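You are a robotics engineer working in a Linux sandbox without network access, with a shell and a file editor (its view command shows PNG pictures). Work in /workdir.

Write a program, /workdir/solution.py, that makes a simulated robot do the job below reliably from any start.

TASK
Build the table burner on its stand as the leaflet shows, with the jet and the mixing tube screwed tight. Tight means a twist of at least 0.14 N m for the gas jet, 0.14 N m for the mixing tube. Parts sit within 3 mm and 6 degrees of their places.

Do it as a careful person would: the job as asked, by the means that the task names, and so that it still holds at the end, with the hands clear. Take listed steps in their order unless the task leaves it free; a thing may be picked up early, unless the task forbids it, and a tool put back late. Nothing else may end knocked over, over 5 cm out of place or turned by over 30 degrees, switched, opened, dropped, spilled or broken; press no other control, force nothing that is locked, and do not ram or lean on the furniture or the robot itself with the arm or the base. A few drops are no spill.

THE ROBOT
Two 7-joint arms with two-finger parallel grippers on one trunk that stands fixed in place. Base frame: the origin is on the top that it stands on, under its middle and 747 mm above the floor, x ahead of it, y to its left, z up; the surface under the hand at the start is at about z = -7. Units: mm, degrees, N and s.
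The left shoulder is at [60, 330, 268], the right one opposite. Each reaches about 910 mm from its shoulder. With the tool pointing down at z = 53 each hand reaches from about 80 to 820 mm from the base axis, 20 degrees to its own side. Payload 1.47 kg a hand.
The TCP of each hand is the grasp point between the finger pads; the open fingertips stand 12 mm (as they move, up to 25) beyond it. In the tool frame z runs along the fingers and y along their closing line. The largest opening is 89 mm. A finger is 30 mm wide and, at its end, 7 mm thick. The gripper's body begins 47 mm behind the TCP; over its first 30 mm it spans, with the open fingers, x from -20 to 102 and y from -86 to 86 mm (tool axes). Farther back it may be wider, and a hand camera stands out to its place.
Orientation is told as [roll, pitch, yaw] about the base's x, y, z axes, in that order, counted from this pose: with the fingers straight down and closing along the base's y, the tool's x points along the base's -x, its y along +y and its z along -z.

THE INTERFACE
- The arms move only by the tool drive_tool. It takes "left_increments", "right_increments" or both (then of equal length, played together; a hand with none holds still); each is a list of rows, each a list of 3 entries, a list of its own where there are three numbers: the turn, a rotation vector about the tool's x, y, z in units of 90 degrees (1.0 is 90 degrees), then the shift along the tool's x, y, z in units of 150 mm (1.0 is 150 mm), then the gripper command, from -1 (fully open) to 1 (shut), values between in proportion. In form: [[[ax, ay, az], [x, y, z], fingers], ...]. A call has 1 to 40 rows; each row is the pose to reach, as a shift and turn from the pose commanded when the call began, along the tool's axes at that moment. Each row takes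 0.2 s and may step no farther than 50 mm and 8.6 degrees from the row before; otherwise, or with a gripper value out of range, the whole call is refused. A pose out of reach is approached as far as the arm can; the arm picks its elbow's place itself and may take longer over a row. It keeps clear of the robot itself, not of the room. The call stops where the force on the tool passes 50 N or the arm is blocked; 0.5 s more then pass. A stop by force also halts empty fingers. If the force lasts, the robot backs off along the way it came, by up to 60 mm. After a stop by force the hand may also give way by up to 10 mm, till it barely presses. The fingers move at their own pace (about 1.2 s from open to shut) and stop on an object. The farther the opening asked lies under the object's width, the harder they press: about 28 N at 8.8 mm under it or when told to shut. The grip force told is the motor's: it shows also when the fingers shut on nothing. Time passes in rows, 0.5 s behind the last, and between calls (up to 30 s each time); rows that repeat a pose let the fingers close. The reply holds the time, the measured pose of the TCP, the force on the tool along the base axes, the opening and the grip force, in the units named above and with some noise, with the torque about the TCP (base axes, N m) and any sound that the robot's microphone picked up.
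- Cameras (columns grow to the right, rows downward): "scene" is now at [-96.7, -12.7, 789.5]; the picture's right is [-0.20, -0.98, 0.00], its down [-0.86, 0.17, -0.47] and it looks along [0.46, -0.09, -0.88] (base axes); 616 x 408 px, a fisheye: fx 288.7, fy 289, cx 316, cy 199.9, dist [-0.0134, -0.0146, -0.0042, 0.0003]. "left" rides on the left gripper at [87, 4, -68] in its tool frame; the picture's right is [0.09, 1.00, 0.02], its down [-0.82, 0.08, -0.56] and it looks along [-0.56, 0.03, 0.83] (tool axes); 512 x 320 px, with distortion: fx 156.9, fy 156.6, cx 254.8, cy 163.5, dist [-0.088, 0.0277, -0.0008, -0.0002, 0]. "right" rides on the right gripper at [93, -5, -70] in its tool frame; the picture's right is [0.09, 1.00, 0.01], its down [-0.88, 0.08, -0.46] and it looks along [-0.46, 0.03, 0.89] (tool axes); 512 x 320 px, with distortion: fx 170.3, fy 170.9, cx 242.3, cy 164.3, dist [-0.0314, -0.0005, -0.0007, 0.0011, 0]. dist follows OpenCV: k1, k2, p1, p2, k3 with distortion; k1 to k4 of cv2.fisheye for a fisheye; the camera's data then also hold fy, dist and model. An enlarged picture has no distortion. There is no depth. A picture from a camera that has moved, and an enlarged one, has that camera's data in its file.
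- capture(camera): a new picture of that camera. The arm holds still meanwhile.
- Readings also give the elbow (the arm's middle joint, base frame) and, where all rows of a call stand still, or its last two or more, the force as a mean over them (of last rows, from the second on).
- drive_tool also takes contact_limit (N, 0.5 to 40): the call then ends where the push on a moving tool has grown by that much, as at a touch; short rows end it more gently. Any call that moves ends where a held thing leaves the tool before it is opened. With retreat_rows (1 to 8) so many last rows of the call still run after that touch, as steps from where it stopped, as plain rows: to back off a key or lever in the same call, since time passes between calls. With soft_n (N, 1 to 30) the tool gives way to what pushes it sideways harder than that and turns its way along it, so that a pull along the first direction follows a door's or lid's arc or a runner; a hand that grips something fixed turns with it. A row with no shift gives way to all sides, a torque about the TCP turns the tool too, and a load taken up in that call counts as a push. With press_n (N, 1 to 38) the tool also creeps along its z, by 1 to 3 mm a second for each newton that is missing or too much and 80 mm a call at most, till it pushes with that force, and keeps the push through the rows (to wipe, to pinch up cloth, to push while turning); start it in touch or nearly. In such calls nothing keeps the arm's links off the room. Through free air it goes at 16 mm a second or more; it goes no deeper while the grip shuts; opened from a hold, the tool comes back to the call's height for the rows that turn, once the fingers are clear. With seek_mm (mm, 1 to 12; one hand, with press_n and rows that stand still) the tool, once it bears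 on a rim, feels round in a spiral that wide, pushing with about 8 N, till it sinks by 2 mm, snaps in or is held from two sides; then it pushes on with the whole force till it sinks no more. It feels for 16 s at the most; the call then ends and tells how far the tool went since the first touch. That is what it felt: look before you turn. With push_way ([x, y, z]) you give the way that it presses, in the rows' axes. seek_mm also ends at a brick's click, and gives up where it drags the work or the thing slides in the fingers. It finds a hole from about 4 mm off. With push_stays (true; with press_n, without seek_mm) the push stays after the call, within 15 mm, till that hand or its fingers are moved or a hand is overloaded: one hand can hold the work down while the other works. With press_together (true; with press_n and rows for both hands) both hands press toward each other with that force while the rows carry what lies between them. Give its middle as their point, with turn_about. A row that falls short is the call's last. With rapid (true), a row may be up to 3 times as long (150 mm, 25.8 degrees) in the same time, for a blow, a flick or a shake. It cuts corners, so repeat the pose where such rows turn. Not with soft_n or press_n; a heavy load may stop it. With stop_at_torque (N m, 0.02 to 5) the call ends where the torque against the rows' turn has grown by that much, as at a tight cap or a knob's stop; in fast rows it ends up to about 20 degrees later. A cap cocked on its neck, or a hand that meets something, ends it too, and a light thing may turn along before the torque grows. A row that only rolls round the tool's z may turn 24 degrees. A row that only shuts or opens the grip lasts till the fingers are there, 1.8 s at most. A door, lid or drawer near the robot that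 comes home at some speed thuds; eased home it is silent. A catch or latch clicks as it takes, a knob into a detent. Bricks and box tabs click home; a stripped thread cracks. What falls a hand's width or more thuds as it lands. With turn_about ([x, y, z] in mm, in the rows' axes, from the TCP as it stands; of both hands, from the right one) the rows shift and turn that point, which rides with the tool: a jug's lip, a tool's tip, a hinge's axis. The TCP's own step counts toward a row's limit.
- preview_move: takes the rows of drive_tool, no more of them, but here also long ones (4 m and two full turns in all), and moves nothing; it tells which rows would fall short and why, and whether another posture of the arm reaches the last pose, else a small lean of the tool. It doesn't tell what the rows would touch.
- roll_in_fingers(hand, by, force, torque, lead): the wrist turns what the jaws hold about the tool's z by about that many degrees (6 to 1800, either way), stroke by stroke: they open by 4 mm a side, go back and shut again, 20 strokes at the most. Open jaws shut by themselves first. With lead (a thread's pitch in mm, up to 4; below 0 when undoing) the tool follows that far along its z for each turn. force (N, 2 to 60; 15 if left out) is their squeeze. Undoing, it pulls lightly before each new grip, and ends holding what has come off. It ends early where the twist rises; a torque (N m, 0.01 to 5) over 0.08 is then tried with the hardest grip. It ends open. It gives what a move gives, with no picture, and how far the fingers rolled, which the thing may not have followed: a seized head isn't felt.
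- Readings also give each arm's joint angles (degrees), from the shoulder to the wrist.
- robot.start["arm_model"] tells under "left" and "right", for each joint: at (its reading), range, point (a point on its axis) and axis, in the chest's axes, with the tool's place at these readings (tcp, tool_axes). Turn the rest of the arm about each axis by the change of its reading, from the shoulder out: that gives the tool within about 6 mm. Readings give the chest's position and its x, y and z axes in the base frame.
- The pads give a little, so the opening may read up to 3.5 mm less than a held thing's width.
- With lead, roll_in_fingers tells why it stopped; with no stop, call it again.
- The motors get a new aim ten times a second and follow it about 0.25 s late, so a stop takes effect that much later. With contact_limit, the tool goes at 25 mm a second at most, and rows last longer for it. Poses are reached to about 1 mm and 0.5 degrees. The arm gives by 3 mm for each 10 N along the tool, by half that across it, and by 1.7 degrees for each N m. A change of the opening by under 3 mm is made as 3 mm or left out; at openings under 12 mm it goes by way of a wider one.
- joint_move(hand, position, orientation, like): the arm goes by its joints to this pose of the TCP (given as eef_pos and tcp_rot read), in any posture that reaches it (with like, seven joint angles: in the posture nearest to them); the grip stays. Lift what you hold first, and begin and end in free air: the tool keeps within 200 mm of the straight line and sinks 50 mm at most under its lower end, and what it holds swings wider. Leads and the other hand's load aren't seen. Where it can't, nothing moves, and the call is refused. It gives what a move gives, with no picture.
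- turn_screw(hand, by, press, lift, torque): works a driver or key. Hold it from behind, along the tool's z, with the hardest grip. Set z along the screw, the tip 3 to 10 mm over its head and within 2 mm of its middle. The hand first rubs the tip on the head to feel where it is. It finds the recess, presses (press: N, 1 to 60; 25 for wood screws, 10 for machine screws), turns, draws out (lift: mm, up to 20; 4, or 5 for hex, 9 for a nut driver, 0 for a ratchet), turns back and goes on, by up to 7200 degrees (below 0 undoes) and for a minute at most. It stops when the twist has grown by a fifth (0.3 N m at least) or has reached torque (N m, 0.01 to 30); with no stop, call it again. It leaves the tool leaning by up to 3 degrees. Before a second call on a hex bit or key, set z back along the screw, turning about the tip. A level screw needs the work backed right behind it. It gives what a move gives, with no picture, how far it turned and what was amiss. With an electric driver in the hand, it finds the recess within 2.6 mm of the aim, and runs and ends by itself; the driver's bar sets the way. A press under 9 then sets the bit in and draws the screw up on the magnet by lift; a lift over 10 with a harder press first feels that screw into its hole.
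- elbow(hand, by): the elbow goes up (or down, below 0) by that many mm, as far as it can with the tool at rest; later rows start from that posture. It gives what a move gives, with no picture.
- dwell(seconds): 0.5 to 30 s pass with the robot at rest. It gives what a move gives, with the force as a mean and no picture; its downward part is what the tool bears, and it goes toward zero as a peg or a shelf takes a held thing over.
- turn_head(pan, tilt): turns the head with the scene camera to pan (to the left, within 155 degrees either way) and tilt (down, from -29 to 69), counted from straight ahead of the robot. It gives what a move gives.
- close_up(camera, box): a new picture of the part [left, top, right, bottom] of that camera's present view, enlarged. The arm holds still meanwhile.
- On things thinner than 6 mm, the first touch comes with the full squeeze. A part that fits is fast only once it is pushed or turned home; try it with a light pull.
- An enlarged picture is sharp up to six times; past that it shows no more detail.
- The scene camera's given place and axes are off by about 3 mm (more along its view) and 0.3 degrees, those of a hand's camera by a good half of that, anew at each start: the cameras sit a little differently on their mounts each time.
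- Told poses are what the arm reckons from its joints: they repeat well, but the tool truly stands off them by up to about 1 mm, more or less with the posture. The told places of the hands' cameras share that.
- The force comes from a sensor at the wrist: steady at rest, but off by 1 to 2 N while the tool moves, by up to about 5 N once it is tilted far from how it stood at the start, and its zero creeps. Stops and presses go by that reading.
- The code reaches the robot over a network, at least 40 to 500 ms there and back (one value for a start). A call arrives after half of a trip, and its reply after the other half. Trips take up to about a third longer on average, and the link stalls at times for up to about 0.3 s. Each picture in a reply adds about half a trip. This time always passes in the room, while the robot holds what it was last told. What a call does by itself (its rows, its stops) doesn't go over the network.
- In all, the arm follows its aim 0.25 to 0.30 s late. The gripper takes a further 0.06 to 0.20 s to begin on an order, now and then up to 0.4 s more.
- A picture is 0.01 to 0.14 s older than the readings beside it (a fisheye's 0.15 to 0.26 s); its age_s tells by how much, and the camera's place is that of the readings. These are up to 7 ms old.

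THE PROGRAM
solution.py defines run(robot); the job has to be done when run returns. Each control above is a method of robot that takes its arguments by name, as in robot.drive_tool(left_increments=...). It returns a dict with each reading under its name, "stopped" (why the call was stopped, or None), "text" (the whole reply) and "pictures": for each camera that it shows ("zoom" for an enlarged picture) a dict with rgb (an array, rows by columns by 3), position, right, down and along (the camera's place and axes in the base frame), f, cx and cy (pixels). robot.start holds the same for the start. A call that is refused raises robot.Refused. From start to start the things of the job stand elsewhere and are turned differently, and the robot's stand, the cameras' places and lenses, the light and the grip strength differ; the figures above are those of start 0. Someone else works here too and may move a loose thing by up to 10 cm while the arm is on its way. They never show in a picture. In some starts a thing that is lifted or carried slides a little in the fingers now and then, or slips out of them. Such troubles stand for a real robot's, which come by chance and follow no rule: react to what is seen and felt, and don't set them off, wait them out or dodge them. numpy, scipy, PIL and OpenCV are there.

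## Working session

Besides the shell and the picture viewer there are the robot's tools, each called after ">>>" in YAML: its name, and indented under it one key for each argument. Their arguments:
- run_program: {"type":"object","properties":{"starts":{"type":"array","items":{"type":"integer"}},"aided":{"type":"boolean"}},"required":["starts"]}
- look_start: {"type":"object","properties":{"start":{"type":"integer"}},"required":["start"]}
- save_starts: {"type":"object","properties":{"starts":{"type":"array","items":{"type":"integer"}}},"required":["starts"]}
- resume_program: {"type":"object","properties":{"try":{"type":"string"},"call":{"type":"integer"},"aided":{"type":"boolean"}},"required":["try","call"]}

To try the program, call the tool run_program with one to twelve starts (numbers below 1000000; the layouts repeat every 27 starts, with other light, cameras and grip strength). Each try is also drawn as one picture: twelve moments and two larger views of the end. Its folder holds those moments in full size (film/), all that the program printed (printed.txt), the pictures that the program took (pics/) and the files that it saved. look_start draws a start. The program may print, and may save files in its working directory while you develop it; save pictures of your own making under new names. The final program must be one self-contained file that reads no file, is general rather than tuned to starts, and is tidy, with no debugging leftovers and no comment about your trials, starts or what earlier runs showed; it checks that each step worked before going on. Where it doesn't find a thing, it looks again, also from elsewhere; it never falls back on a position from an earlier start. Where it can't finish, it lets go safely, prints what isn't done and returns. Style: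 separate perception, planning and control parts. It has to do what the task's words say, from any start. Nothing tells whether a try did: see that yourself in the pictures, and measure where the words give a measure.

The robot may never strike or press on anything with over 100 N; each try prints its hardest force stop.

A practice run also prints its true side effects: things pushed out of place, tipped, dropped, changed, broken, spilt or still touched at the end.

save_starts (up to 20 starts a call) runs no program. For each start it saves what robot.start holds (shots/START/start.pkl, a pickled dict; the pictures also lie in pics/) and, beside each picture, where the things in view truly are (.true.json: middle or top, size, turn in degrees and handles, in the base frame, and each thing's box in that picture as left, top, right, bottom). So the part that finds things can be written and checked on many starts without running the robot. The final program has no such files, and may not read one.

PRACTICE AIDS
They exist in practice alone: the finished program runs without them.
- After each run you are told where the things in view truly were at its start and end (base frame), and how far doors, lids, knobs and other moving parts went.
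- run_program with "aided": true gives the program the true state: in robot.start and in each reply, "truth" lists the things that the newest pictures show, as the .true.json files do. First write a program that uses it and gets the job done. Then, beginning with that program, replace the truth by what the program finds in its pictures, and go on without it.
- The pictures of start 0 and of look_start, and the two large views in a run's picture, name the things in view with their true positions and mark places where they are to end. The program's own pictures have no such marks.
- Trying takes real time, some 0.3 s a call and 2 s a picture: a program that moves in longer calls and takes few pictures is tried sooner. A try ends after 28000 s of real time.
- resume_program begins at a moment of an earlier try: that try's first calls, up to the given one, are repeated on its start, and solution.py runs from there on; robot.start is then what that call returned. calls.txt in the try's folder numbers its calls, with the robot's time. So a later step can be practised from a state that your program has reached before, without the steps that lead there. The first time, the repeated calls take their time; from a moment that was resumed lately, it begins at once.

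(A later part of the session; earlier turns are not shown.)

>>> run_program:
  starts: [92,93,94,95,96,97,98,99,100,101,103,105]
  aided: true

```text
start 92: the program ran to its end; ended at 644 s after 313 calls; force stops 0; side effects: none; picture: runs/021_start92/film.png
truly, at the start (base frame, mm): burner stand middle [308.0, 82.0, 21.0], turned -133.0 degrees; air shutter middle [301.0, 288.0, 14.0], turned -35.0 degrees; pierced gallery middle [294.0, 447.0, 23.0], turned 68.0 degrees; clay burner head middle [245.0, -141.0, 7.0], turned 66.0 degrees; tall mantle middle [396.0, -246.0, 31.0], turned 132.0 degrees; glass chimney middle [346.0, -90.0, 62.0], turned -74.0 degrees; gas jet middle [268.0, 214.0, 4.0], turned -54.0 degrees; mixing tube middle [383.0, 445.0, 15.0], turned 179.0 degrees; table burner leaflet middle [596.0, 69.0, 124.0], turned -83.0 degrees; table burner parts board middle [305.0, 358.0, 5.0], turned -91.0 degrees; table burner parts board middle [364.0, -167.0, 2.0], turned -86.0 degrees
truly, at the end (base frame, mm): burner stand middle [308.0, 82.0, 21.0], turned -133.0 degrees; air shutter middle [308.0, 82.0, 76.0], turned -10.0 degrees; pierced gallery middle [308.0, 82.0, 123.0], turned -72.0 degrees; tall mantle middle [308.0, 81.0, 177.0], turned 174.0 degrees; glass chimney middle [308.0, 81.0, 181.0], turned -54.0 degrees; gas jet middle [308.0, 82.0, 51.0], turned -68.0 degrees; mixing tube middle [308.0, 82.0, 87.0], turned 80.0 degrees; table burner parts board middle [305.0, 358.0, 5.0], turned -91.0 degrees
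[644] The burner is built.
real 876 s, cpu 66 s, sim 644 s

start 93: the program ran to its end; ended at 739 s after 316 calls; force stops 0; side effects: none; picture: runs/021_start93/film.png
truly, at the start (base frame, mm): burner stand middle [315.0, -16.0, 21.0], turned -129.0 degrees; air shutter middle [239.0, 133.0, 5.0], turned -95.0 degrees; pierced gallery middle [389.0, 365.0, 22.0], turned -67.0 degrees; clay burner head middle [313.0, -231.0, 18.0], turned 2.0 degrees; tall mantle middle [376.0, -365.0, 30.0], turned -133.0 degrees; glass chimney middle [393.0, -272.0, 59.0], turned 13.0 degrees; gas jet middle [348.0, 213.0, 15.0], turned -52.0 degrees; mixing tube middle [303.0, 368.0, 16.0], turned 121.0 degrees; table burner leaflet middle [594.0, -60.0, 120.0], turned -85.0 degrees; table burner parts board middle [338.0, -317.0, 4.0], turned -77.0 degrees; table burner parts board middle [328.0, 294.0, 6.0], turned -85.0 degrees
truly, at the end (base frame, mm): burner stand middle [315.0, -16.0, 21.0], turned -129.0 degrees; air shutter middle [314.0, -16.0, 71.0], turned -109.0 degrees; pierced gallery middle [315.0, -16.0, 114.0], turned -126.0 degrees; clay burner head middle [316.0, -16.0, 135.0], turned 29.0 degrees; tall mantle middle [316.0, -16.0, 164.0], turned -133.0 degrees; glass chimney middle [316.0, -16.0, 168.0], turned 33.0 degrees; gas jet middle [315.0, -16.0, 48.0], turned 145.0 degrees; mixing tube middle [315.0, -16.0, 82.0], turned -109.0 degrees; table burner parts board middle [338.0, -317.0, 4.0], turned -77.0 degrees; table burner parts board middle [328.0, 294.0, 6.0], turned -85.0 degrees
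[739] The burner is built.
real 987 s, cpu 77 s, sim 739 s

start 94: the program ran to its end; ended at 954 s after 517 calls; force stops 0; side effects: none; picture: runs/021_start94/film.png
truly, at the start (base frame, mm): burner stand middle [322.0, 26.0, 19.0], turned -87.0 degrees; air shutter middle [360.0, 265.0, 13.0], turned 59.0 degrees; pierced gallery middle [459.0, 267.0, 14.0], turned 117.0 degrees; clay burner head middle [199.0, -133.0, 4.0], turned -88.0 degrees; tall mantle middle [366.0, -232.0, 28.0], turned -130.0 degrees; glass chimney middle [337.0, -143.0, 56.0], turned 47.0 degrees; gas jet middle [305.0, 255.0, 14.0], turned 141.0 degrees; mixing tube middle [369.0, 427.0, 6.0], turned -138.0 degrees; table burner parts board middle [340.0, 323.0, 5.0], turned -93.0 degrees; table burner parts board middle [332.0, -177.0, 3.0], turned -88.0 degrees; table burner leaflet middle [611.0, 3.0, 138.0], turned -91.0 degrees
truly, at the end (base frame, mm): burner stand middle [321.0, 26.0, 19.0], turned -87.0 degrees; air shutter middle [321.0, 26.0, 68.0], turned -8.0 degrees; pierced gallery middle [322.0, 26.0, 110.0], turned -176.0 degrees; tall mantle middle [322.0, 25.0, 158.0], turned -174.0 degrees; glass chimney middle [321.0, 26.0, 162.0], turned 67.0 degrees; gas jet middle [321.0, 26.0, 46.0], turned -110.0 degrees; mixing tube middle [321.0, 26.0, 78.0], turned -9.0 degrees; table burner parts board middle [340.0, 323.0, 5.0], turned -93.0 degrees; table burner parts board middle [332.0, -177.0, 3.0], turned -88.0 degrees
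[226] Setback: the left hand was stopped: stopped in row 5 (left hand): the held thing left the tool; the commanded pose is now the measured one.
[347] Setback: the left hand was stopped: stopped in row 8 (left hand): the held thing left the tool; the commanded pose is now the measured one.
[452] Setback: the right hand was stopped: stopped in row 12 (right hand): the held thing left the tool; the commanded pose is now the measured one.
[954] The burner is built.
real 1258 s, cpu 166 s, sim 954 s

start 95: the program ran to its end; ended at 702 s after 303 calls; force stops 0; side effects: none; picture: runs/021_start95/film.png
truly, at the start (base frame, mm): burner stand middle [334.0, -41.0, 22.0], turned 89.0 degrees; air shutter middle [359.0, 153.0, 15.0], turned -126.0 degrees; pierced gallery middle [408.0, 242.0, 24.0], turned 55.0 degrees; clay burner head middle [329.0, -242.0, 18.0], turned -5.0 degrees; tall mantle middle [398.0, -251.0, 32.0], turned -6.0 degrees; glass chimney middle [419.0, -345.0, 63.0], turned -121.0 degrees; gas jet middle [288.0, 148.0, 16.0], turned -72.0 degrees; mixing tube middle [407.0, 143.0, 17.0], turned -82.0 degrees; table burner parts board middle [321.0, 217.0, 6.0], turned -85.0 degrees; table burner parts board middle [370.0, -317.0, 4.0], turned -88.0 degrees; table burner leaflet middle [595.0, -3.0, 121.0], turned -84.0 degrees
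truly, at the end (base frame, mm): burner stand middle [334.0, -41.0, 22.0], turned 89.0 degrees; air shutter middle [334.0, -41.0, 77.0], turned 145.0 degrees; pierced gallery middle [333.0, -41.0, 123.0], turned 20.0 degrees; clay burner head middle [334.0, -41.0, 145.0], turned 5.0 degrees; tall mantle middle [334.0, -41.0, 176.0], turned -25.0 degrees; glass chimney middle [334.0, -41.0, 181.0], turned -71.0 degrees; gas jet middle [334.0, -41.0, 52.0], turned -68.0 degrees; mixing tube middle [334.0, -41.0, 88.0], turned -35.0 degrees; table burner parts board middle [370.0, -317.0, 4.0], turned -88.0 degrees; table burner parts board middle [321.0, 217.0, 6.0], turned -85.0 degrees
[702] The burner is built.
real 896 s, cpu 65 s, sim 702 s

start 96: the program ran to its end; ended at 776 s after 324 calls; force stops 0; side effects: none; picture: runs/021_start96/film.png
truly, at the start (base frame, mm): burner stand middle [265.0, -3.0, 20.0], turned 91.0 degrees; air shutter middle [307.0, 88.0, 4.0], turned -102.0 degrees; pierced gallery middle [292.0, 321.0, 15.0], turned -42.0 degrees; clay burner head middle [358.0, -392.0, 17.0], turned -11.0 degrees; tall mantle middle [320.0, -336.0, 30.0], turned 1.0 degrees; glass chimney middle [386.0, -260.0, 49.0], turned -27.0 degrees; gas jet middle [246.0, 159.0, 14.0], turned 46.0 degrees; mixing tube middle [346.0, 241.0, 16.0], turned 13.0 degrees; table burner leaflet middle [535.0, -76.0, 128.0], turned -90.0 degrees; table burner parts board middle [265.0, 203.0, 5.0], turned -90.0 degrees; table burner parts board middle [284.0, -374.0, 3.0], turned -74.0 degrees
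truly, at the end (base frame, mm): burner stand middle [264.0, -4.0, 20.0], turned 91.0 degrees; air shutter middle [264.0, -3.0, 72.0], turned -20.0 degrees; pierced gallery middle [265.0, -4.0, 115.0], turned 89.0 degrees; clay burner head middle [265.0, -4.0, 136.0], turned 50.0 degrees; tall mantle middle [265.0, -3.0, 166.0], turned 91.0 degrees; glass chimney middle [265.0, -4.0, 170.0], turned 33.0 degrees; gas jet middle [264.0, -4.0, 48.0], turned 32.0 degrees; mixing tube middle [264.0, -4.0, 82.0], turned 70.0 degrees; table burner parts board middle [284.0, -374.0, 3.0], turned -74.0 degrees; table burner parts board middle [265.0, 203.0, 5.0], turned -90.0 degrees
[776] The burner is built.
real 994 s, cpu 84 s, sim 776 s

start 97: the program ran to its end; ended at 2329 s after 1090 calls; force stops 0; side effects: none; picture: runs/021_start97/film.png
truly, at the start (base frame, mm): burner stand middle [260.0, -64.0, 19.0], turned 64.0 degrees; air shutter middle [368.0, 240.0, 13.0], turned -28.0 degrees; pierced gallery middle [320.0, 305.0, 21.0], turned -50.0 degrees; clay burner head middle [307.0, -234.0, 16.0], turned -143.0 degrees; tall mantle middle [427.0, -306.0, 19.0], turned -10.0 degrees; glass chimney middle [139.0, -161.0, 17.0], turned -130.0 degrees; gas jet middle [351.0, 119.0, 4.0], turned 118.0 degrees; mixing tube middle [482.0, 183.0, 10.0], turned 57.0 degrees; table burner leaflet middle [597.0, -49.0, 123.0], turned -93.0 degrees; table burner parts board middle [302.0, -315.0, 3.0], turned -91.0 degrees; table burner parts board middle [368.0, 256.0, 4.0], turned -91.0 degrees
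truly, at the end (base frame, mm): burner stand middle [260.0, -64.0, 19.0], turned 64.0 degrees; air shutter middle [260.0, -64.0, 69.0], turned 54.0 degrees; pierced gallery middle [260.0, -64.0, 110.0], turned -90.0 degrees; clay burner head middle [260.0, -63.0, 130.0], turned -151.0 degrees; tall mantle middle [261.0, -63.0, 159.0], turned 41.0 degrees; glass chimney middle [139.0, -161.0, 17.0], turned -130.0 degrees; gas jet middle [260.0, -64.0, 46.0], turned -106.0 degrees; mixing tube middle [260.0, -64.0, 78.0], turned -125.0 degrees; table burner parts board middle [302.0, -315.0, 3.0], turned -91.0 degrees; table burner parts board middle [368.0, 256.0, 5.0], turned -91.0 degrees
[640] Setback: the glass chimney is not where it was seen.
[908] Setback: the glass chimney is not where it was seen.
[1174] Setback: the glass chimney is not where it was seen.
[1445] Setback: the glass chimney is not where it was seen.
[1653] Setback: the glass chimney is nowhere to be seen.
[1743] Setback: the glass chimney is not where it was seen.
[1997] Setback: the glass chimney is not where it was seen.
[2095] Setback: the glass chimney is not where it was seen.
[2322] Setback: the glass chimney is nowhere to be seen.
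[2329] Not done: glass chimney.
real 2595 s, cpu 678 s, sim 2329 s

start 98: the program ran to its end; ended at 743 s after 326 calls; force stops 0; side effects: none; picture: runs/021_start98/film.png
truly, at the start (base frame, mm): burner stand middle [314.0, 75.0, 24.0], turned 117.0 degrees; air shutter middle [335.0, 337.0, 18.0], turned -66.0 degrees; pierced gallery middle [430.0, 342.0, 25.0], turned 76.0 degrees; clay burner head middle [367.0, -274.0, 21.0], turned -136.0 degrees; tall mantle middle [330.0, -324.0, 33.0], turned -18.0 degrees; glass chimney middle [368.0, -165.0, 60.0], turned -169.0 degrees; gas jet middle [346.0, 204.0, 9.0], turned -38.0 degrees; mixing tube middle [313.0, 410.0, 20.0], turned 55.0 degrees; table burner leaflet middle [586.0, 26.0, 127.0], turned -95.0 degrees; table burner parts board middle [340.0, 353.0, 9.0], turned -103.0 degrees; table burner parts board middle [350.0, -229.0, 8.0], turned -121.0 degrees
truly, at the end (base frame, mm): burner stand middle [314.0, 75.0, 24.0], turned 116.0 degrees; air shutter middle [314.0, 75.0, 73.0], turned -119.0 degrees; pierced gallery middle [314.0, 75.0, 114.0], turned 34.0 degrees; clay burner head middle [314.0, 75.0, 134.0], turned -107.0 degrees; tall mantle middle [315.0, 76.0, 162.0], turned 43.0 degrees; glass chimney middle [315.0, 75.0, 166.0], turned -130.0 degrees; gas jet middle [314.0, 75.0, 50.0], turned 38.0 degrees; mixing tube middle [314.0, 75.0, 83.0], turned 152.0 degrees; table burner parts board middle [340.0, 353.0, 9.0], turned -103.0 degrees; table burner parts board middle [350.0, -229.0, 8.0], turned -121.0 degrees
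[743] The burner is built.
real 985 s, cpu 76 s, sim 743 s

start 99: the program ran to its end; ended at 720 s after 350 calls; force stops 0; side effects: none; picture: runs/021_start99/film.png
truly, at the start (base frame, mm): burner stand middle [186.0, 111.0, 20.0], turned 166.0 degrees; air shutter middle [185.0, 226.0, 4.0], turned 76.0 degrees; pierced gallery middle [344.0, 308.0, 22.0], turned -28.0 degrees; clay burner head middle [275.0, -185.0, 17.0], turned 32.0 degrees; tall mantle middle [254.0, -99.0, 31.0], turned 107.0 degrees; glass chimney middle [359.0, -223.0, 61.0], turned -74.0 degrees; gas jet middle [206.0, 301.0, 14.0], turned 90.0 degrees; mixing tube middle [419.0, 432.0, 6.0], turned -43.0 degrees; table burner leaflet middle [524.0, 127.0, 133.0], turned -85.0 degrees; table burner parts board middle [237.0, 376.0, 5.0], turned -85.0 degrees; table burner parts board middle [277.0, -184.0, 2.0], turned -96.0 degrees
truly, at the end (base frame, mm): burner stand middle [273.0, 156.0, 20.0], turned 168.0 degrees; air shutter middle [273.0, 156.0, 74.0], turned 79.0 degrees; pierced gallery middle [273.0, 156.0, 120.0], turned -47.0 degrees; tall mantle middle [273.0, 155.0, 173.0], turned 112.0 degrees; glass chimney middle [274.0, 155.0, 177.0], turned -34.0 degrees; gas jet middle [273.0, 156.0, 50.0], turned -5.0 degrees; mixing tube middle [273.0, 156.0, 85.0], turned 169.0 degrees; table burner parts board middle [237.0, 376.0, 5.0], turned -85.0 degrees; table burner parts board middle [277.0, -184.0, 2.0], turned -96.0 degrees
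[43] Setback: the left hand's camera has too few views of the stand.
[720] The burner is built.
real 961 s, cpu 99 s, sim 720 s

start 100: the program ran to its end; ended at 753 s after 352 calls; force stops 0; side effects: none; picture: runs/021_start100/film.png
truly, at the start (base frame, mm): burner stand middle [314.0, -39.0, 23.0], turned 39.0 degrees; air shutter middle [304.0, 261.0, 17.0], turned 80.0 degrees; pierced gallery middle [361.0, 336.0, 25.0], turned 52.0 degrees; clay burner head middle [390.0, -231.0, 20.0], turned 17.0 degrees; tall mantle middle [277.0, -334.0, 32.0], turned 151.0 degrees; glass chimney middle [388.0, -65.0, 22.0], turned -25.0 degrees; gas jet middle [259.0, 177.0, 8.0], turned 150.0 degrees; mixing tube middle [392.0, 252.0, 19.0], turned -140.0 degrees; table burner leaflet middle [587.0, 3.0, 136.0], turned -88.0 degrees; table burner parts board middle [347.0, -248.0, 7.0], turned -92.0 degrees; table burner parts board middle [328.0, 322.0, 9.0], turned -96.0 degrees
truly, at the end (base frame, mm): burner stand middle [314.0, -39.0, 23.0], turned 39.0 degrees; air shutter middle [314.0, -39.0, 71.0], turned 91.0 degrees; pierced gallery middle [314.0, -39.0, 112.0], turned -8.0 degrees; clay burner head middle [314.0, -39.0, 132.0], turned 53.0 degrees; tall mantle middle [315.0, -40.0, 160.0], turned 131.0 degrees; glass chimney middle [314.0, -40.0, 164.0], turned -178.0 degrees; gas jet middle [314.0, -39.0, 49.0], turned -118.0 degrees; mixing tube middle [314.0, -39.0, 81.0], turned 89.0 degrees; table burner parts board middle [328.0, 322.0, 9.0], turned -96.0 degrees; table burner parts board middle [347.0, -248.0, 7.0], turned -92.0 degrees
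[621] Setback: the glass chimney is not where it was seen.
[753] The burner is built.
real 1023 s, cpu 107 s, sim 753 s

start 101: the program ran to its end; ended at 594 s after 297 calls; force stops 0; side effects: none; picture: runs/021_start101/film.png
truly, at the start (base frame, mm): burner stand middle [253.0, 10.0, 23.0], turned -60.0 degrees; air shutter middle [238.0, 176.0, 7.0], turned -113.0 degrees; pierced gallery middle [337.0, 369.0, 25.0], turned -64.0 degrees; clay burner head middle [241.0, -335.0, 20.0], turned -80.0 degrees; tall mantle middle [206.0, -194.0, 33.0], turned 161.0 degrees; glass chimney middle [335.0, -300.0, 61.0], turned -19.0 degrees; gas jet middle [257.0, 241.0, 18.0], turned 89.0 degrees; mixing tube middle [401.0, 408.0, 9.0], turned 53.0 degrees; table burner leaflet middle [506.0, -34.0, 130.0], turned -100.0 degrees; table burner parts board middle [278.0, 315.0, 8.0], turned -108.0 degrees; table burner parts board middle [244.0, -283.0, 6.0], turned -87.0 degrees
truly, at the end (base frame, mm): burner stand middle [252.0, 10.0, 23.0], turned -59.0 degrees; air shutter middle [252.0, 10.0, 74.0], turned -66.0 degrees; pierced gallery middle [252.0, 10.0, 118.0], turned -125.0 degrees; tall mantle middle [252.0, 9.0, 168.0], turned 159.0 degrees; glass chimney middle [252.0, 9.0, 172.0], turned -19.0 degrees; gas jet middle [252.0, 10.0, 51.0], turned 164.0 degrees; mixing tube middle [252.0, 10.0, 85.0], turned -157.0 degrees; table burner parts board middle [278.0, 315.0, 8.0], turned -108.0 degrees; table burner parts board middle [244.0, -283.0, 6.0], turned -87.0 degrees
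[594] The burner is built.
real 829 s, cpu 69 s, sim 594 s

start 103: the program ran to its end; ended at 1832 s after 995 calls; force stops 0; side effects: none; picture: runs/021_start103/film.png
truly, at the start (base frame, mm): burner stand middle [234.0, -6.0, 27.0], turned 127.0 degrees; air shutter middle [325.0, 258.0, 20.0], turned 102.0 degrees; pierced gallery middle [405.0, 414.0, 29.0], turned 133.0 degrees; clay burner head middle [172.0, -187.0, 23.0], turned 16.0 degrees; tall mantle middle [206.0, -299.0, 37.0], turned -151.0 degrees; glass chimney middle [301.0, -216.0, 69.0], turned -26.0 degrees; gas jet middle [279.0, 212.0, 21.0], turned -108.0 degrees; mixing tube middle [294.0, 378.0, 22.0], turned 109.0 degrees; table burner leaflet middle [534.0, -68.0, 128.0], turned -93.0 degrees; table burner parts board middle [323.0, 312.0, 11.0], turned -91.0 degrees; table burner parts board middle [247.0, -268.0, 8.0], turned -85.0 degrees
truly, at the end (base frame, mm): burner stand middle [234.0, -6.0, 27.0], turned 127.0 degrees; air shutter middle [234.0, -6.0, 83.0], turned 35.0 degrees; pierced gallery middle [234.0, -7.0, 131.0], turned -14.0 degrees; clay burner head middle [234.0, -8.0, 153.0], turned 28.0 degrees; tall mantle middle [234.0, -11.0, 185.0], turned 178.0 degrees; glass chimney middle [361.0, 102.0, 58.0], turned -4.0 degrees; gas jet middle [234.0, -6.0, 58.0], turned 88.0 degrees; mixing tube middle [234.0, -6.0, 94.0], turned -56.0 degrees; table burner parts board middle [323.0, 313.0, 11.0], turned -91.0 degrees; table burner parts board middle [247.0, -268.0, 8.0], turned -85.0 degrees
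[255] Setback: the left hand was stopped: stopped in row 20 (left hand): the held thing left the tool; the commanded pose is now the measured one.
[567] Setback: the left hand was stopped: stopped in row 13 (left hand): the held thing left the tool; the commanded pose is now the measured one.
[805] Setback: the glass chimney does not go in.
[944] Setback: the clay burner head is nowhere to be seen.
[1052] Setback: the clay burner head is nowhere to be seen.
[1162] Setback: the clay burner head is nowhere to be seen.
[1275] Setback: the clay burner head is nowhere to be seen.
[1397] Setback: the clay burner head is nowhere to be seen.
[1498] Setback: the clay burner head is nowhere to be seen.
[1604] Setback: the clay burner head is nowhere to be seen.
[1709] Setback: the clay burner head is nowhere to be seen.
[1822] Setback: the clay burner head is nowhere to be seen.
[1832] Not done: clay burner head, tall mantle, glass chimney.
real 2184 s, cpu 418 s, sim 1832 s

start 105: the program ran to its end; ended at 674 s after 324 calls; force stops 0; side effects: none; picture: runs/021_start105/film.png
truly, at the start (base frame, mm): burner stand middle [286.0, -50.0, 23.0], turned 153.0 degrees; air shutter middle [255.0, 139.0, 7.0], turned -1.0 degrees; pierced gallery middle [407.0, 218.0, 25.0], turned 98.0 degrees; clay burner head middle [165.0, -201.0, 10.0], turned -150.0 degrees; tall mantle middle [209.0, -252.0, 33.0], turned 90.0 degrees; glass chimney middle [286.0, -344.0, 62.0], turned 173.0 degrees; gas jet middle [332.0, 255.0, 17.0], turned 0.0 degrees; mixing tube middle [435.0, 288.0, 19.0], turned 71.0 degrees; table burner leaflet middle [527.0, -74.0, 126.0], turned -96.0 degrees; table burner parts board middle [280.0, -280.0, 6.0], turned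 -99.0 degrees; table burner parts board middle [347.0, 333.0, 8.0], turned -105.0 degrees
truly, at the end (base frame, mm): burner stand middle [286.0, -51.0, 23.0], turned 153.0 degrees; air shutter middle [286.0, -51.0, 75.0], turned -26.0 degrees; pierced gallery middle [286.0, -51.0, 118.0], turned 57.0 degrees; clay burner head middle [286.0, -51.0, 139.0], turned -131.0 degrees; tall mantle middle [287.0, -51.0, 169.0], turned 20.0 degrees; glass chimney middle [287.0, -51.0, 173.0], turned 143.0 degrees; gas jet middle [286.0, -51.0, 51.0], turned -22.0 degrees; mixing tube middle [286.0, -51.0, 85.0], turned -25.0 degrees; table burner parts board middle [347.0, 333.0, 8.0], turned -105.0 degrees; table burner parts board middle [280.0, -281.0, 6.0], turned -99.0 degrees
[674] The burner is built.
real 938 s, cpu 87 s, sim 674 s
```

```bash
cd /workdir/runs && grep -v "  \. \|PREVIEW" 021_start97/log.txt | grep -n -i "chimney\|ANY\|CAL" | awk -F'[][]' '$2<1200' | grep -A1 -i "chimney\|CAL" | cut -c1-200 | head -70
```

```text
9:[   6]  FIND glass chimney [ 176.42 -192.8    16.19] az 139 tilt 89.3 0.50 2.5s
10:[  29]  LOC0 _calibrate_hands burner stand score 0.70 foot [257.54 -66.65  -3.82] d [ 0.8  -3.83  1.18] az 161 tilt 0.2 dang 0.4
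11:[  34]  LOC1 _calibrate_hands burner stand score 0.66 foot [261.66 -67.39  -5.04] d [ 4.92 -4.53 -0.04] az 139 tilt 0.2 dang 0.4
12:[  39]  LOC2 _calibrate_hands burner stand score 0.70 foot [261.57 -61.27  -3.66] d [4.9  1.51 1.34] az -66 tilt 0.0 dang 0.2
13:[  43]  LOC3 _calibrate_hands burner stand score 0.74 foot [261.71 -60.64  -5.31] d [ 5.    2.06 -0.31] az -114 tilt 0.3 dang 0.3
14:[  48]  LOC4 _calibrate_hands burner stand score 0.67 foot [258.11 -61.28  -3.8 ] d [1.45 1.44 1.2 ] az -83 tilt 0.2 dang 0.1
15:[  56]  LOC5 _calibrate_hands burner stand score 0.72 foot [263.54 -64.74  -9.08] d [ 6.72 -1.9  -4.08] az 165 tilt 0.4 dang 0.5
16:[  60]  LOC6 _calibrate_hands burner stand score 0.58 foot [262.24 -68.45  -8.16] d [ 5.57 -5.65 -3.16] az 83 tilt 0.0 dang 0.2
17:[  65]  LOC7 _calibrate_hands burner stand score 0.69 foot [259.02 -64.96 -10.7 ] d [ 2.36 -2.13 -5.7 ] az 71 tilt 0.1 dang 0.2
18:[  69]  LOC8 _calibrate_hands burner stand score 0.74 foot [256.05 -65.16  -8.57] d [-0.62 -2.41 -3.57] az -89 tilt 0.1 dang 0.1
19:[  74]  LOC9 _calibrate_hands burner stand score 0.71 foot [259.04 -62.51 -10.33] d [ 2.38  0.27 -5.33] az -69 tilt 0.0 dang 0.2
20:[  74]  CAL [260.14 -64.23  19.06] scale 0.9456 [3.04 0.9  1.9 ] [-0.47  0.04 -5.12] miss 0.34
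29:[  74]  FIND glass chimney [ 179.73 -194.45   14.91] az 139 tilt 89.5 0.52 2.0s
32:[  94]  ANY 0.82 [351.9  118.35  -5.05] az -180 tilt 0.3
--
252:[ 628]  GRASPS glass chimney 9 5.8s left cost 5.3 w 46.9 slant 78 lean 13 camup -0.2 fit False [-77.17   0.    33.23]
253:[ 640]  LOC73 inspect glass chimney score 0.46 foot [ 178.25 -193.27   14.45] d [-1.73  0.88 -1.01] az 140 tilt 90.1 dang 0.7
254:[ 640]  ANY 0.45 [  99.68 -127.02   14.6 ] az -40 tilt 88.3
255:[ 640] P Setback: the glass chimney is not where it was seen.
257:[ 657]  LOC75 inspect_seat glass chimney score 0.20 foot [266.83 -59.96 110.03] d [ 6.6   3.45 -0.75] az -87 tilt 0.8 dang 0.8
259:[ 667]  LOC77 inspect glass chimney score 0.50 foot [ 178.28 -194.74   11.97] d [-1.82 -0.73 -3.96] az 140 tilt 90.7 dang 1.3
260:[ 667]  ANY 0.50 [ 178.35 -194.73   12.29] az 140 tilt 90.7
261:[ 690]  LOC78 inspect glass chimney score 0.27 foot [63.79 13.19 -7.26] d [ -5.02 -14.67 -20.53] az -79 tilt 85.1 dang 12.3
262:[ 690]  ANY 0.33 [126.68  -8.19  13.24] az -176 tilt 63.0
263:[ 696]  LOC79 inspect glass chimney score 0.29 foot [  50.66 -206.9    45.33] d [ -9.58 -10.4   14.71] az 47 tilt 104.1 dang 18.3
264:[ 696]  ANY 0.34 [ 148.2  -137.67   11.92] az -130 tilt 74.6
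265:[ 709]  LOC80 inspect glass chimney score 0.40 foot [245.18 -22.69  24.22] d [ -1.09 -13.61  16.87] az -98 tilt 78.3 dang 20.4
266:[ 709]  ANY 0.38 [206.54 -65.13  12.79] az 14 tilt 42.4
267:[ 728]  LOC81 inspect glass chimney score 0.41 foot [ 270.44 -225.31    5.14] d [19.   -9.75 -3.16] az 89 tilt 79.3 dang 14.4
268:[ 728]  ANY 0.31 [ 268.25 -119.6    15.74] az -88 tilt 93.3
269:[ 734]  LOC82 inspect glass chimney score 0.51 foot [434.35 158.91  17.77] d [34.34  7.72 -7.6 ] az 89 tilt 87.8 dang 3.5
270:[ 734]  ANY 0.41 [357.89 186.91  47.81] az 1 tilt 103.5
271:[ 746]  LOC83 inspect glass chimney score 0.59 foot [324.86 162.51  32.46] d [ 1.75 -6.    5.21] az 89 tilt 89.6 dang 0.8
272:[ 746]  ANY 0.57 [316.13 162.72  25.63] az 89 tilt 89.5
273:[ 760]  LOC84 inspect glass chimney score 0.19 foot [ 76.63 219.8   34.59] d [-22.13   7.57   9.49] az -90 tilt 97.6 dang 10.6
274:[ 760]  ANY 0.26 [148.38 156.44  10.23] az 163 tilt 46.4
275:[ 775]  LOC85 inspect glass chimney score 0.37 foot [ 238.75 -137.19   30.22] d [-4.55 -8.99 13.9 ] az 56 tilt 90.9 dang 9.7
276:[ 775]  ANY 0.34 [ 304.21 -110.29   83.25] az 162 tilt 134.4
277:[ 790]  LOC86 inspect glass chimney score 0.34 foot [323.39 357.22  22.92] d [ 5.22 10.85 -7.39] az 91 tilt 104.2 dang 17.1
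278:[ 790]  ANY 0.34 [330.53 360.03  38.08] az 91 tilt 103.8
279:[ 806]  LOC87 inspect glass chimney score 0.33 foot [ 201.99 -305.83   50.01] d [-1.46 22.53 10.71] az -102 tilt 114.4 dang 20.2
280:[ 806]  ANY 0.38 [ 194.2  -320.17   31.66] az -93 tilt 94.9
281:[ 842]  LOC88 inspect glass chimney score 0.40 foot [279.7  315.18  -5.32] d [  5.25 -26.63 -13.41] az 179 tilt 77.9 dang 13.4
282:[ 842]  ANY 0.21 [290.01 339.82  15.13] az 177 tilt 55.8
283:[ 873]  LOC89 inspect glass chimney score 0.32 foot [605.71 177.3   41.37] d [ 5.45 26.93  6.57] az 88 tilt 108.4 dang 16.0
284:[ 873]  ANY 0.29 [626.12 222.9   15.7 ] az -129 tilt 74.3
285:[ 883]  LOC90 inspect glass chimney score 0.18 foot [450.68 561.02  32.96] d [-2.66 19.67  2.71] az -12 tilt 103.7 dang 14.8
286:[ 883]  ANY 0.22 [544.19 530.06  97.63] az -170 tilt 150.7
287:[ 891]  GRASPS glass chimney 9 9.0s left cost 4.3 w 46.9 slant 58 lean 33 camup -0.5 fit False [-71.08   0.    54.12]
288:[ 908]  LOC91 inspect glass chimney score 0.26 foot [308.93 165.17  18.71] d [-13.37   2.01  -6.61] az 86 tilt 81.7 dang 8.4
289:[ 908]  ANY 0.26 [282.91 211.49  30.92] az 1 tilt 90.5
290:[ 908] P Setback: the glass chimney is not where it was seen.
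291:[ 917]  FIND glass chimney [ 179.75 -194.42   14.75] az 139 tilt 89.5 0.52 1.9s
293:[ 924]  LOC93 inspect_seat glass chimney score 0.17 foot [256.78 -64.24 111.37] d [-4.52 -3.37  0.46] az -107 tilt 4.1 dang 4.1
295:[ 936]  LOC95 inspect glass chimney score 0.52 foot [ 178.48 -194.92   13.29] d [-1.59 -0.89 -2.75] az 140 tilt 90.9 dang 1.5
296:[ 936]  ANY 0.50 [  98.52 -128.13   10.77] az -40 tilt 89.3
297:[ 960]  LOC96 inspect glass chimney score 0.28 foot [62.99 14.63 -8.29] d [ -9.19 -15.06 -16.27] az -83 tilt 79.2 dang 14.6
298:[ 960]  ANY 0.48 [102.95 -10.23  23.54] az -180 tilt 63.4
299:[ 972]  LOC97 inspect glass chimney score 0.30 foot [ 247.94 -109.43   12.12] d [4.23 0.73 5.26] az 95 tilt 77.7 dang 9.7
300:[ 972]  ANY 0.37 [ 279.6  -112.45   63.  ] az 115 tilt 124.0
301:[ 989]  LOC98 inspect glass chimney score 0.38 foot [ 252.26 -118.35   29.07] d [-0.06 -4.68  0.12] az -91 tilt 102.2 dang 15.5
302:[ 989]  ANY 0.32 [ 276.87 -224.1    12.34] az 92 tilt 86.5
303:[ 996]  LOC99 inspect glass chimney score 0.37 foot [291.3  178.85  29.16] d [ 23.1    9.5  -15.09] az 3 tilt 109.2 dang 20.0
304:[ 996]  ANY 0.31 [391.66 178.08  25.86] az 179 tilt 89.6
305:[1021]  LOC100 inspect glass chimney score 0.17 foot [ 505.55 -298.27   43.98] d [-9.08 14.3  13.12] az 50 tilt 104.3 dang 14.4
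306:[1021]  ANY 0.41 [ 531.41 -247.46   60.09] az -47 tilt 114.8
307:[1035]  LOC101 inspect glass chimney score 0.34 foot [329.21 359.23  35.06] d [13.79 12.63  4.76] az 91 tilt 103.8 dang 16.8
308:[1035]  ANY 0.38 [335.54 360.83  37.23] az 89 tilt 100.8
309:[1051]  LOC102 inspect glass chimney score 0.29 foot [ 266.59 -394.02   33.88] d [ -9.97 -12.45   9.05] az 87 tilt 87.1 dang 20.2
310:[1051]  ANY 0.32 [ 260.25 -387.47   25.74] az 89 tilt 89.6
```

```bash
cd /workdir/runs && awk -F'[][]' '$2>=690 && $2<=850' 021_start103/log.txt | grep -v "PREVIEW\|T glass" | cut -c1-175 | sed 's/; the commanded.*//' | head -130
```

```text
[ 690]  LOC79 inspect tall mantle score 0.88 foot [ 205.88 -299.22   11.23] d [-0.45 -0.33  2.16] az -7 tilt 0.8 dang 0.7
[ 690]  ANY 0.88 [ 205.87 -299.21   11.19] az -7 tilt 0.8
[ 693]   . drive l  [206.2, -298.5, 106.4] [-0.2, 0.0, 160.0] F [0.7, -1.5, 0.6] w 44.4 0.0 
[ 693]  LOC80 inspect tall mantle score 0.86 foot [ 205.59 -299.18   10.51] d [-0.3   0.05 -0.72] az -6 tilt 0.8 dang 0.8
[ 693]  ANY 0.86 [ 205.59 -299.18   10.53] az -6 tilt 0.8
[ 698]   . drive l {'contact_limit': 4} [205.8, -299.7, 37.8] [-0.2, 0.0, 160.0] F [0.8, -1.4, 0.3] w 44.4 0.1 
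[ 700]   . drive l  [205.8, -299.7, 37.9] [-0.2, 0.0, 160.0] F [0.6, -1.4, 0.3] w 31.6 21.6 
[ 700]   T tall mantle [206.0, -300.0, 37.0] tilt 0
[ 702]   . drive l  [205.7, -299.3, 88.6] [-0.2, 0.0, 160.0] F [0.9, -1.1, -0.1] w 31.6 21.9 
[ 702]   T tall mantle [206.0, -299.0, 88.0] tilt 0
[ 706]   . drive l  [241.1, -164.6, 264.1] [-0.2, 0.0, 144.9] F [0.4, -1.1, 0.0] w 31.6 21.6 
[ 706]   T tall mantle [241.0, -165.0, 264.0] tilt 0
[ 706]  CARRIED [-3. -0.  3.  0. -0. -0.  0.]
[ 710]   . drive l  [232.9, -7.1, 227.8] [-0.2, 0.0, 130.1] F [0.7, -1.2, -0.1] w 31.6 21.3 
[ 710]   T tall mantle [233.0, -7.0, 227.0] tilt 0
[ 710]  CARRIED [ 2.  0. -2. -0. -1. -0.  1.]
[ 711]  LOC81 <genexpr> tall mantle score 0.68 foot [232.65  -6.51 198.67] d [-0.73  0.53 -1.93] az -48 tilt 0.1 dang 0.1
[ 711]  LOC82 <genexpr> tall mantle score 0.69 foot [232.67  -6.52 198.67] d [-0.71  0.52  8.07] az -65 tilt 0.1 dang 0.1
[ 711]  INHAND [-0.89 -0.21 29.23] [  0.07  -0.18 -57.3 ]
[ 711]  LOC83 inspect_mouth clay burner head score 0.70 foot [233.27  -6.63 139.34] d [ 0.45 -0.9   0.34] az 43 tilt 0.2 dang 0.2
[ 714]   . drive l  [234.2, -6.7, 208.7] [-0.2, 0.0, 130.1] F [1.1, -1.2, -0.6] w 31.6 21.1 
[ 714]   T tall mantle [234.0, -6.0, 208.0] tilt 0
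[ 714]  LOC84 <genexpr> tall mantle score 0.73 foot [233.97  -5.78 179.37] d [ 0.07  0.04 -0.1 ] az -113 tilt 0.1 dang 0.1
[ 714]  LOC85 <genexpr> tall mantle score 0.72 foot [233.96  -5.79 179.33] d [0.04 0.08 9.86] az 158 tilt 0.1 dang 0.1
[ 714]  INHAND [-0.85 -0.32 29.33] [  0.03  -0.14 -57.3 ]
[ 714]  LOC86 inspect_mouth clay burner head score 0.71 foot [233.51  -6.51 139.25] d [ 0.67 -0.76  0.25] az 80 tilt 0.2 dang 0.2
[ 716]   . drive l  [234.2, -7.4, 199.4] [-0.2, 0.0, 130.1] F [0.6, -1.1, 0.3] w 31.6 21.8 
[ 716]   T tall mantle [234.0, -7.0, 199.0] tilt 0
[ 720]   . drive l {'contact_limit': 3} [233.0, -7.4, 185.6] [-0.2, 0.0, 130.1] F [0.7, -1.1, 0.9] w 31.6 21.8  stopped in row 18 (left hand): TOUCH
[ 720]   T clay burner head [233.0, -7.0, 153.0] tilt 0
[ 720]   T tall mantle [233.0, -8.0, 185.0] tilt 0
[ 722]   . drive l  [233.0, -7.5, 185.6] [-0.2, 0.0, 130.1] F [0.7, -1.5, 0.0] w 44.1 0.0 
[ 722]   T tall mantle [233.0, -7.0, 185.0] tilt 0
[ 724]   . drive l  [232.7, -7.7, 275.8] [-0.2, 0.0, 130.1] F [0.9, -1.5, 0.1] w 44.1 0.1 
[ 724]  LOC87 inspect_seat tall mantle score 0.83 foot [232.55  -7.26 157.56] d [-0.08 -1.7  -0.23] az -31 tilt 0.5 dang 0.5
[ 727]   . joint l  [324.1, 487.8, 321.5] [0.5, -2.1, -169.7] F [0.9, -1.8, 0.6] w 44.1 0.0 q [ 35 -50 -42 128 -30  95  13] dq 0
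[ 727]  GRASPS glass chimney 67 0.3s left cost 2.4 w 53.3 slant 0 lean 0 camup 0.0 fit True [ 0.    0.   97.26]
[ 730]   . joint l  [457.9, 165.9, 435.7] [-10.4, 2.5, 148.0] F [0.3, -1.4, -0.2] w 44.1 0.1 q [ 51 -10 -19  94 -14  93  -1] dq 2
[ 733]   . joint l  [302.3, -214.5, 205.1] [0.1, 0.1, 100.0] F [0.8, -1.2, 0.0] w 44.1 0.0 q [ 64  26   3  87  -1  68 -13] dq 3
[ 734]  LOC88 inspect glass chimney score 0.80 foot [ 299.59 -216.04    8.88] d [-1.28 -0.41 -0.18] az -4 tilt 0.2 dang 0.3
[ 734]  ANY 0.80 [ 299.6  -216.04    8.88] az -4 tilt 0.2
[ 738]   . drive l  [298.4, -217.0, 163.1] [0.1, 0.1, 100.0] F [0.5, -1.2, 0.2] w 64.7 0.2 
[ 739]   . drive l  [300.3, -215.4, 164.5] [0.1, 0.1, 100.0] F [0.4, -1.2, 0.0] w 64.7 0.1 
[ 739]  LOC89 inspect glass chimney score 0.81 foot [ 300.01 -216.11    8.62] d [ 0.38 -0.14 -0.26] az -30 tilt 0.2 dang 0.2
[ 739]  ANY 0.81 [ 300.02 -216.11    8.63] az -31 tilt 0.2
[ 743]   . drive l {'contact_limit': 4} [300.2, -216.8, 106.1] [0.1, 0.1, 100.0] F [0.8, -1.4, -0.2] w 64.7 0.1 
[ 745]   . drive l  [300.4, -216.6, 106.0] [-0.4, 0.2, 100.0] F [0.6, -1.4, -0.4] w 52.8 22.4 
[ 747]   . drive l  [300.2, -216.8, 156.1] [-0.1, -0.2, 100.0] F [0.2, -1.5, -1.0] w 52.8 21.9 
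[ 753]   . drive l  [232.1, -5.5, 359.8] [-0.1, 0.0, 99.9] F [0.9, -1.6, -1.0] w 52.8 21.2 
[ 753]  CARRIED [ 1. -0. -0.  0. -0.  0.  0.]
[ 754]  LOC90 <genexpr> glass chimney score 0.63 foot [231.78  -0.93 261.94] d [-0.23  2.55 -0.31] az -84 tilt 1.5 dang 1.4
[ 754]  LOC91 <genexpr> glass chimney score 0.63 foot [231.82  -1.01 261.92] d [-0.22  2.53  9.68] az -85 tilt 1.4 dang 1.3
[ 754]  LOC92 <genexpr> glass chimney score 0.39 foot [231.51  -0.36 250.43] d [-1.93  8.72  8.05] az 107 tilt 4.1 dang 4.2
[ 754]  LOC93 <genexpr> glass chimney score 0.33 foot [230.15   7.48 232.76] d [-1.64 12.89  0.54] az 47 tilt 0.5 dang 0.8
[ 754]  INHAND [-4.67 -0.36 97.78] [  1.43   0.01 -57.28]
[ 754]  LOC94 inspect_mouth pierced gallery score 0.88 foot [232.15  -6.1  110.93] d [-0.67 -0.37 -0.15] az 43 tilt 0.1 dang 0.1
[ 759]   . drive l  [232.5, -8.9, 259.7] [0.3, 1.7, 100.0] F [0.5, -1.3, -0.9] w 52.8 21.7 
[ 759]  LOC95 <genexpr> glass chimney score 0.57 foot [232.42  -7.18 160.95] d [ 0.3   0.17 -0.87] az 70 tilt 0.5 dang 0.2
[ 759]  LOC96 <genexpr> glass chimney score 0.52 foot [231.1   -3.7  159.41] d [-1.4   3.36  7.59] az 137 tilt 0.3 dang 0.5
[ 759]  LOC97 <genexpr> glass chimney score 0.44 foot [232.4  -10.03 151.1 ] d [-0.81  3.39  8.91] az 98 tilt 6.4 dang 6.2
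[ 759]  LOC98 <genexpr> glass chimney score 0.36 foot [232.2   -6.66 132.31] d [0.22 0.2  0.49] az 1 tilt 0.3 dang 0.3
[ 759]  INHAND [-4.64 -0.73 98.66] [  1.26   0.05 -57.29]
[ 759]  LOC99 inspect_mouth pierced gallery score 0.65 foot [232.95  -6.35 110.79] d [ 0.03 -0.55 -0.29] az 124 tilt 0.4 dang 0.4
[ 761]   . drive l  [232.6, -7.9, 251.9] [-0.3, 1.3, 99.9] F [0.7, -1.3, -0.7] w 52.8 22.1 
[ 765]   . drive l {'contact_limit': 3} [233.1, -9.5, 242.2] [-0.3, 1.4, 99.9] F [0.9, -1.5, 0.5] w 52.8 22.3  stopped in row 14 (left hand): TOUCH
[ 765]   T pierced gallery [234.0, -6.0, 131.0] tilt 3
[ 765]   T clay burner head [233.0, -8.0, 153.0] tilt 3
[ 765]   T tall mantle [233.0, -11.0, 185.0] tilt 3
[ 765]   T gas jet [234.0, -6.0, 57.0] tilt 0
[ 766]   . drive l {'contact_limit': 5} [233.4, -9.2, 241.8] [0.1, 1.3, 99.9] F [0.9, -1.3, 1.1] w 52.8 22.3  stopped in row 5 (left hand): TOUCH
[ 766]   T pierced gallery [234.0, -7.0, 131.0] tilt 4
[ 766]   T clay burner head [233.0, -8.0, 153.0] tilt 4
[ 766]   T tall mantle [233.0, -11.0, 185.0] tilt 4
[ 766]   T gas jet [234.0, -6.0, 58.0] tilt 0
[ 768]   . drive l  [231.6, -8.5, 260.5] [0.2, 1.3, 100.0] F [0.6, -1.9, -0.6] w 52.8 22.2 
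[ 768]   T pierced gallery [234.0, -6.0, 131.0] tilt 4
[ 768]   T clay burner head [234.0, -8.0, 153.0] tilt 4
[ 768]  LOC100 <genexpr> glass chimney score 0.56 foot [231.66  -6.09 161.78] d [0.03 0.21 0.01] az 74 tilt 0.3 dang 0.2
[ 768]  LOC101 <genexpr> glass chimney score 0.51 foot [231.36  -9.06 160.5 ] d [-1.17  3.59  8.36] az 97 tilt 6.5 dang 6.5
[ 768]  LOC102 <genexpr> glass chimney score 0.40 foot [231.71 -13.94 147.08] d [-1.59  3.44  4.19] az 98 tilt 11.2 dang 11.2
[ 768]  LOC103 <genexpr> glass chimney score 0.39 foot [228.99  -3.28 125.  ] d [-1.68  2.67 -6.77] az -3 tilt 1.0 dang 0.9
[ 768]  INHAND [-4.61 -0.82 98.64] [  1.03   0.07 -57.29]
[ 768]  LOC104 inspect_mouth pierced gallery score 0.63 foot [232.99  -5.89 111.12] d [ 0.13 -1.02  0.02] az -90 tilt 2.5 dang 2.5
[ 771]   . drive l  [232.9, -9.4, 252.2] [0.1, 0.8, 99.9] F [0.7, -1.5, -0.7] w 52.8 21.9 
[ 774]   . drive l {'contact_limit': 3} [233.2, -9.9, 241.7] [0.1, 0.9, 100.0] F [0.1, -1.2, 0.6] w 52.8 21.7  stopped in row 15 (left hand): TOUCH
[ 774]   T pierced gallery [234.0, -7.0, 131.0] tilt 4
[ 774]   T clay burner head [233.0, -9.0, 153.0] tilt 4
[ 776]   . drive l {'contact_limit': 5} [233.3, -10.0, 241.7] [0.1, 0.8, 99.9] F [0.3, -1.1, 1.1] w 52.8 21.9  stopped in row 5 (left hand): TOUCH
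[ 777]   . drive l  [231.9, -8.9, 260.4] [-0.3, 1.3, 100.4] F [0.7, -1.3, -0.7] w 52.8 21.8 
[ 777]   T clay burner head [234.0, -8.0, 153.0] tilt 4
[ 777]  LOC105 <genexpr> glass chimney score 0.55 foot [232.65  -6.24 161.83] d [-0.08  0.16  0.14] az 143 tilt 0.5 dang 0.1
[ 777]  LOC106 <genexpr> glass chimney score 0.51 foot [232.52  -9.14 160.5 ] d [-1.29  3.68  8.42] az 102 tilt 6.7 dang 6.4
[ 777]  LOC107 <genexpr> glass chimney score 0.42 foot [233.22 -12.42 146.72] d [-1.33  5.54  3.8 ] az 101 tilt 11.7 dang 11.5
[ 777]  LOC108 <genexpr> glass chimney score 0.40 foot [230.22  -6.03 125.4 ] d [-1.78 -0.36 -6.28] az -51 tilt 0.6 dang 1.0
[ 777]  INHAND [-4.71 -0.7  98.5 ] [  0.97   0.01 -57.29]
[ 777]  LOC109 inspect_mouth pierced gallery score 0.62 foot [233.14  -5.89 110.97] d [ 0.28 -0.95 -0.13] az -90 tilt 2.3 dang 2.3
[ 780]   . drive l  [234.1, -9.8, 252.2] [0.1, 0.8, 100.4] F [1.1, -1.4, -0.6] w 52.8 21.5 
[ 783]   . drive l {'contact_limit': 3} [234.1, -10.2, 242.0] [0.1, 0.9, 100.4] F [0.9, -1.3, 0.9] w 52.8 21.5  stopped in row 14 (left hand): TOUCH
[ 783]   T clay burner head [234.0, -9.0, 153.0] tilt 4
[ 785]   . drive l {'contact_limit': 5} [234.2, -10.4, 242.0] [0.1, 0.8, 100.4] F [0.7, -1.1, 1.3] w 52.8 22.3  stopped in row 5 (left hand): TOUCH
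[ 785]   T tall mantle [234.0, -12.0, 185.0] tilt 4
[ 786]   . drive l  [233.7, -9.3, 260.0] [0.2, 1.3, 100.5] F [1.1, -1.5, -0.6] w 52.8 22.1 
[ 786]   T clay burner head [234.0, -8.0, 153.0] tilt 4
[ 786]   T tall mantle [234.0, -11.0, 185.0] tilt 4
[ 786]  LOC110 <genexpr> glass chimney score 0.55 foot [233.51  -7.08 161.  ] d [-0.14 -0.26 -0.42] az 78 tilt 0.4 dang 0.1
[ 786]  LOC111 <genexpr> glass chimney score 0.50 foot [233.29 -10.26 159.78] d [-1.39  3.04  7.95] az 98 tilt 6.7 dang 6.4
[ 786]  LOC112 <genexpr> glass chimney score 0.42 foot [233.45 -11.8  150.04] d [-1.93  3.28  7.97] az 101 tilt 8.6 dang 8.2
[ 786]  LOC113 <genexpr> glass chimney score 0.39 foot [233.36  -5.87 131.86] d [-0.15 -0.02  0.44] az -69 tilt 0.6 dang 0.9
[ 786]  INHAND [-4.46 -0.56 98.92] [  0.94   0.05 -57.29]
[ 786]  LOC114 inspect_mouth pierced gallery score 0.59 foot [233.08  -6.02 111.04] d [ 0.26 -1.24 -0.06] az -88 tilt 2.7 dang 2.7
[ 789]   . drive l  [232.5, -10.5, 252.6] [0.1, 0.8, 100.4] F [0.4, -1.3, -0.7] w 52.8 22.0 
[ 792]   . drive l {'contact_limit': 3} [232.6, -10.9, 242.5] [0.1, 0.8, 100.4] F [0.3, -1.8, 0.8] w 52.8 22.2  stopped in row 14 (left hand): TOUCH
[ 792]   T clay burner head [233.0, -8.0, 153.0] tilt 4
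[ 792]   T tall mantle [233.0, -11.0, 185.0] tilt 4
[ 794]   . drive l {'contact_limit': 5} [232.5, -11.2, 242.4] [0.0, 0.9, 100.4] F [0.2, -1.2, 1.2] w 52.8 20.9  stopped in row 5 (left hand): TOUCH
[ 794]   T clay burner head [233.0, -9.0, 153.0] tilt 4
[ 796]   . drive l  [232.4, -11.0, 260.6] [-0.1, 1.0, 100.4] F [0.4, -1.2, -0.7] w 52.8 21.6 
[ 796]   T clay burner head [233.0, -8.0, 153.0] tilt 4
[ 796]  LOC115 <genexpr> glass chimney score 0.56 foot [232.52  -8.17 161.83] d [-0.05 -0.09  0.21] az -147 tilt 0.1 dang 0.1
[ 796]  LOC116 <genexpr> glass chimney score 0.51 foot [231.47  -5.05 160.36] d [-1.67  2.95  8.74] az -168 tilt 0.7 dang 0.5
[ 796]  LOC117 <genexpr> glass chimney score 0.44 foot [232.58 -11.32 148.41] d [-0.85  5.17  6.2 ] az 97 tilt 8.2 dang 8.1
[ 796]  LOC118 <genexpr> glass chimney score 0.39 foot [234.64 -14.78 145.75] d [-0.45  4.7  12.97] az 103 tilt 11.4 dang 11.3
[ 796]  INHAND [-4.49 -0.46 98.71] [  1.05   0.02 -57.29]
[ 796]  LOC119 inspect_mouth pierced gallery score 0.61 foot [233.25  -6.11 110.92] d [ 0.25 -1.2  -0.18] az -100 tilt 2.4 dang 2.4
[ 798]   . drive l  [232.1, -11.0, 252.6] [0.0, 0.9, 100.4] F [0.7, -1.4, -0.3] w 52.8 21.7 
[ 801]   . drive l {'contact_limit': 3} [233.5, -11.2, 242.5] [-0.1, 1.0, 100.4] F [1.0, -1.3, 1.1] w 52.8 22.3  stopped in row 14 (left hand): TOUCH
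[ 801]   T clay burner head [234.0, -9.0, 153.0] tilt 4
[ 801]   T gas jet [234.0, -6.0, 57.0] tilt 0
[ 803]   . drive l {'contact_limit': 5} [233.8, -12.2, 242.3] [0.0, 1.0, 100.4] F [0.8, -1.4, 1.3] w 52.8 21.7  stopped in row 5 (left hand): TOUCH
[ 803]   T tall mantle [234.0, -12.0, 185.0] tilt 4
```

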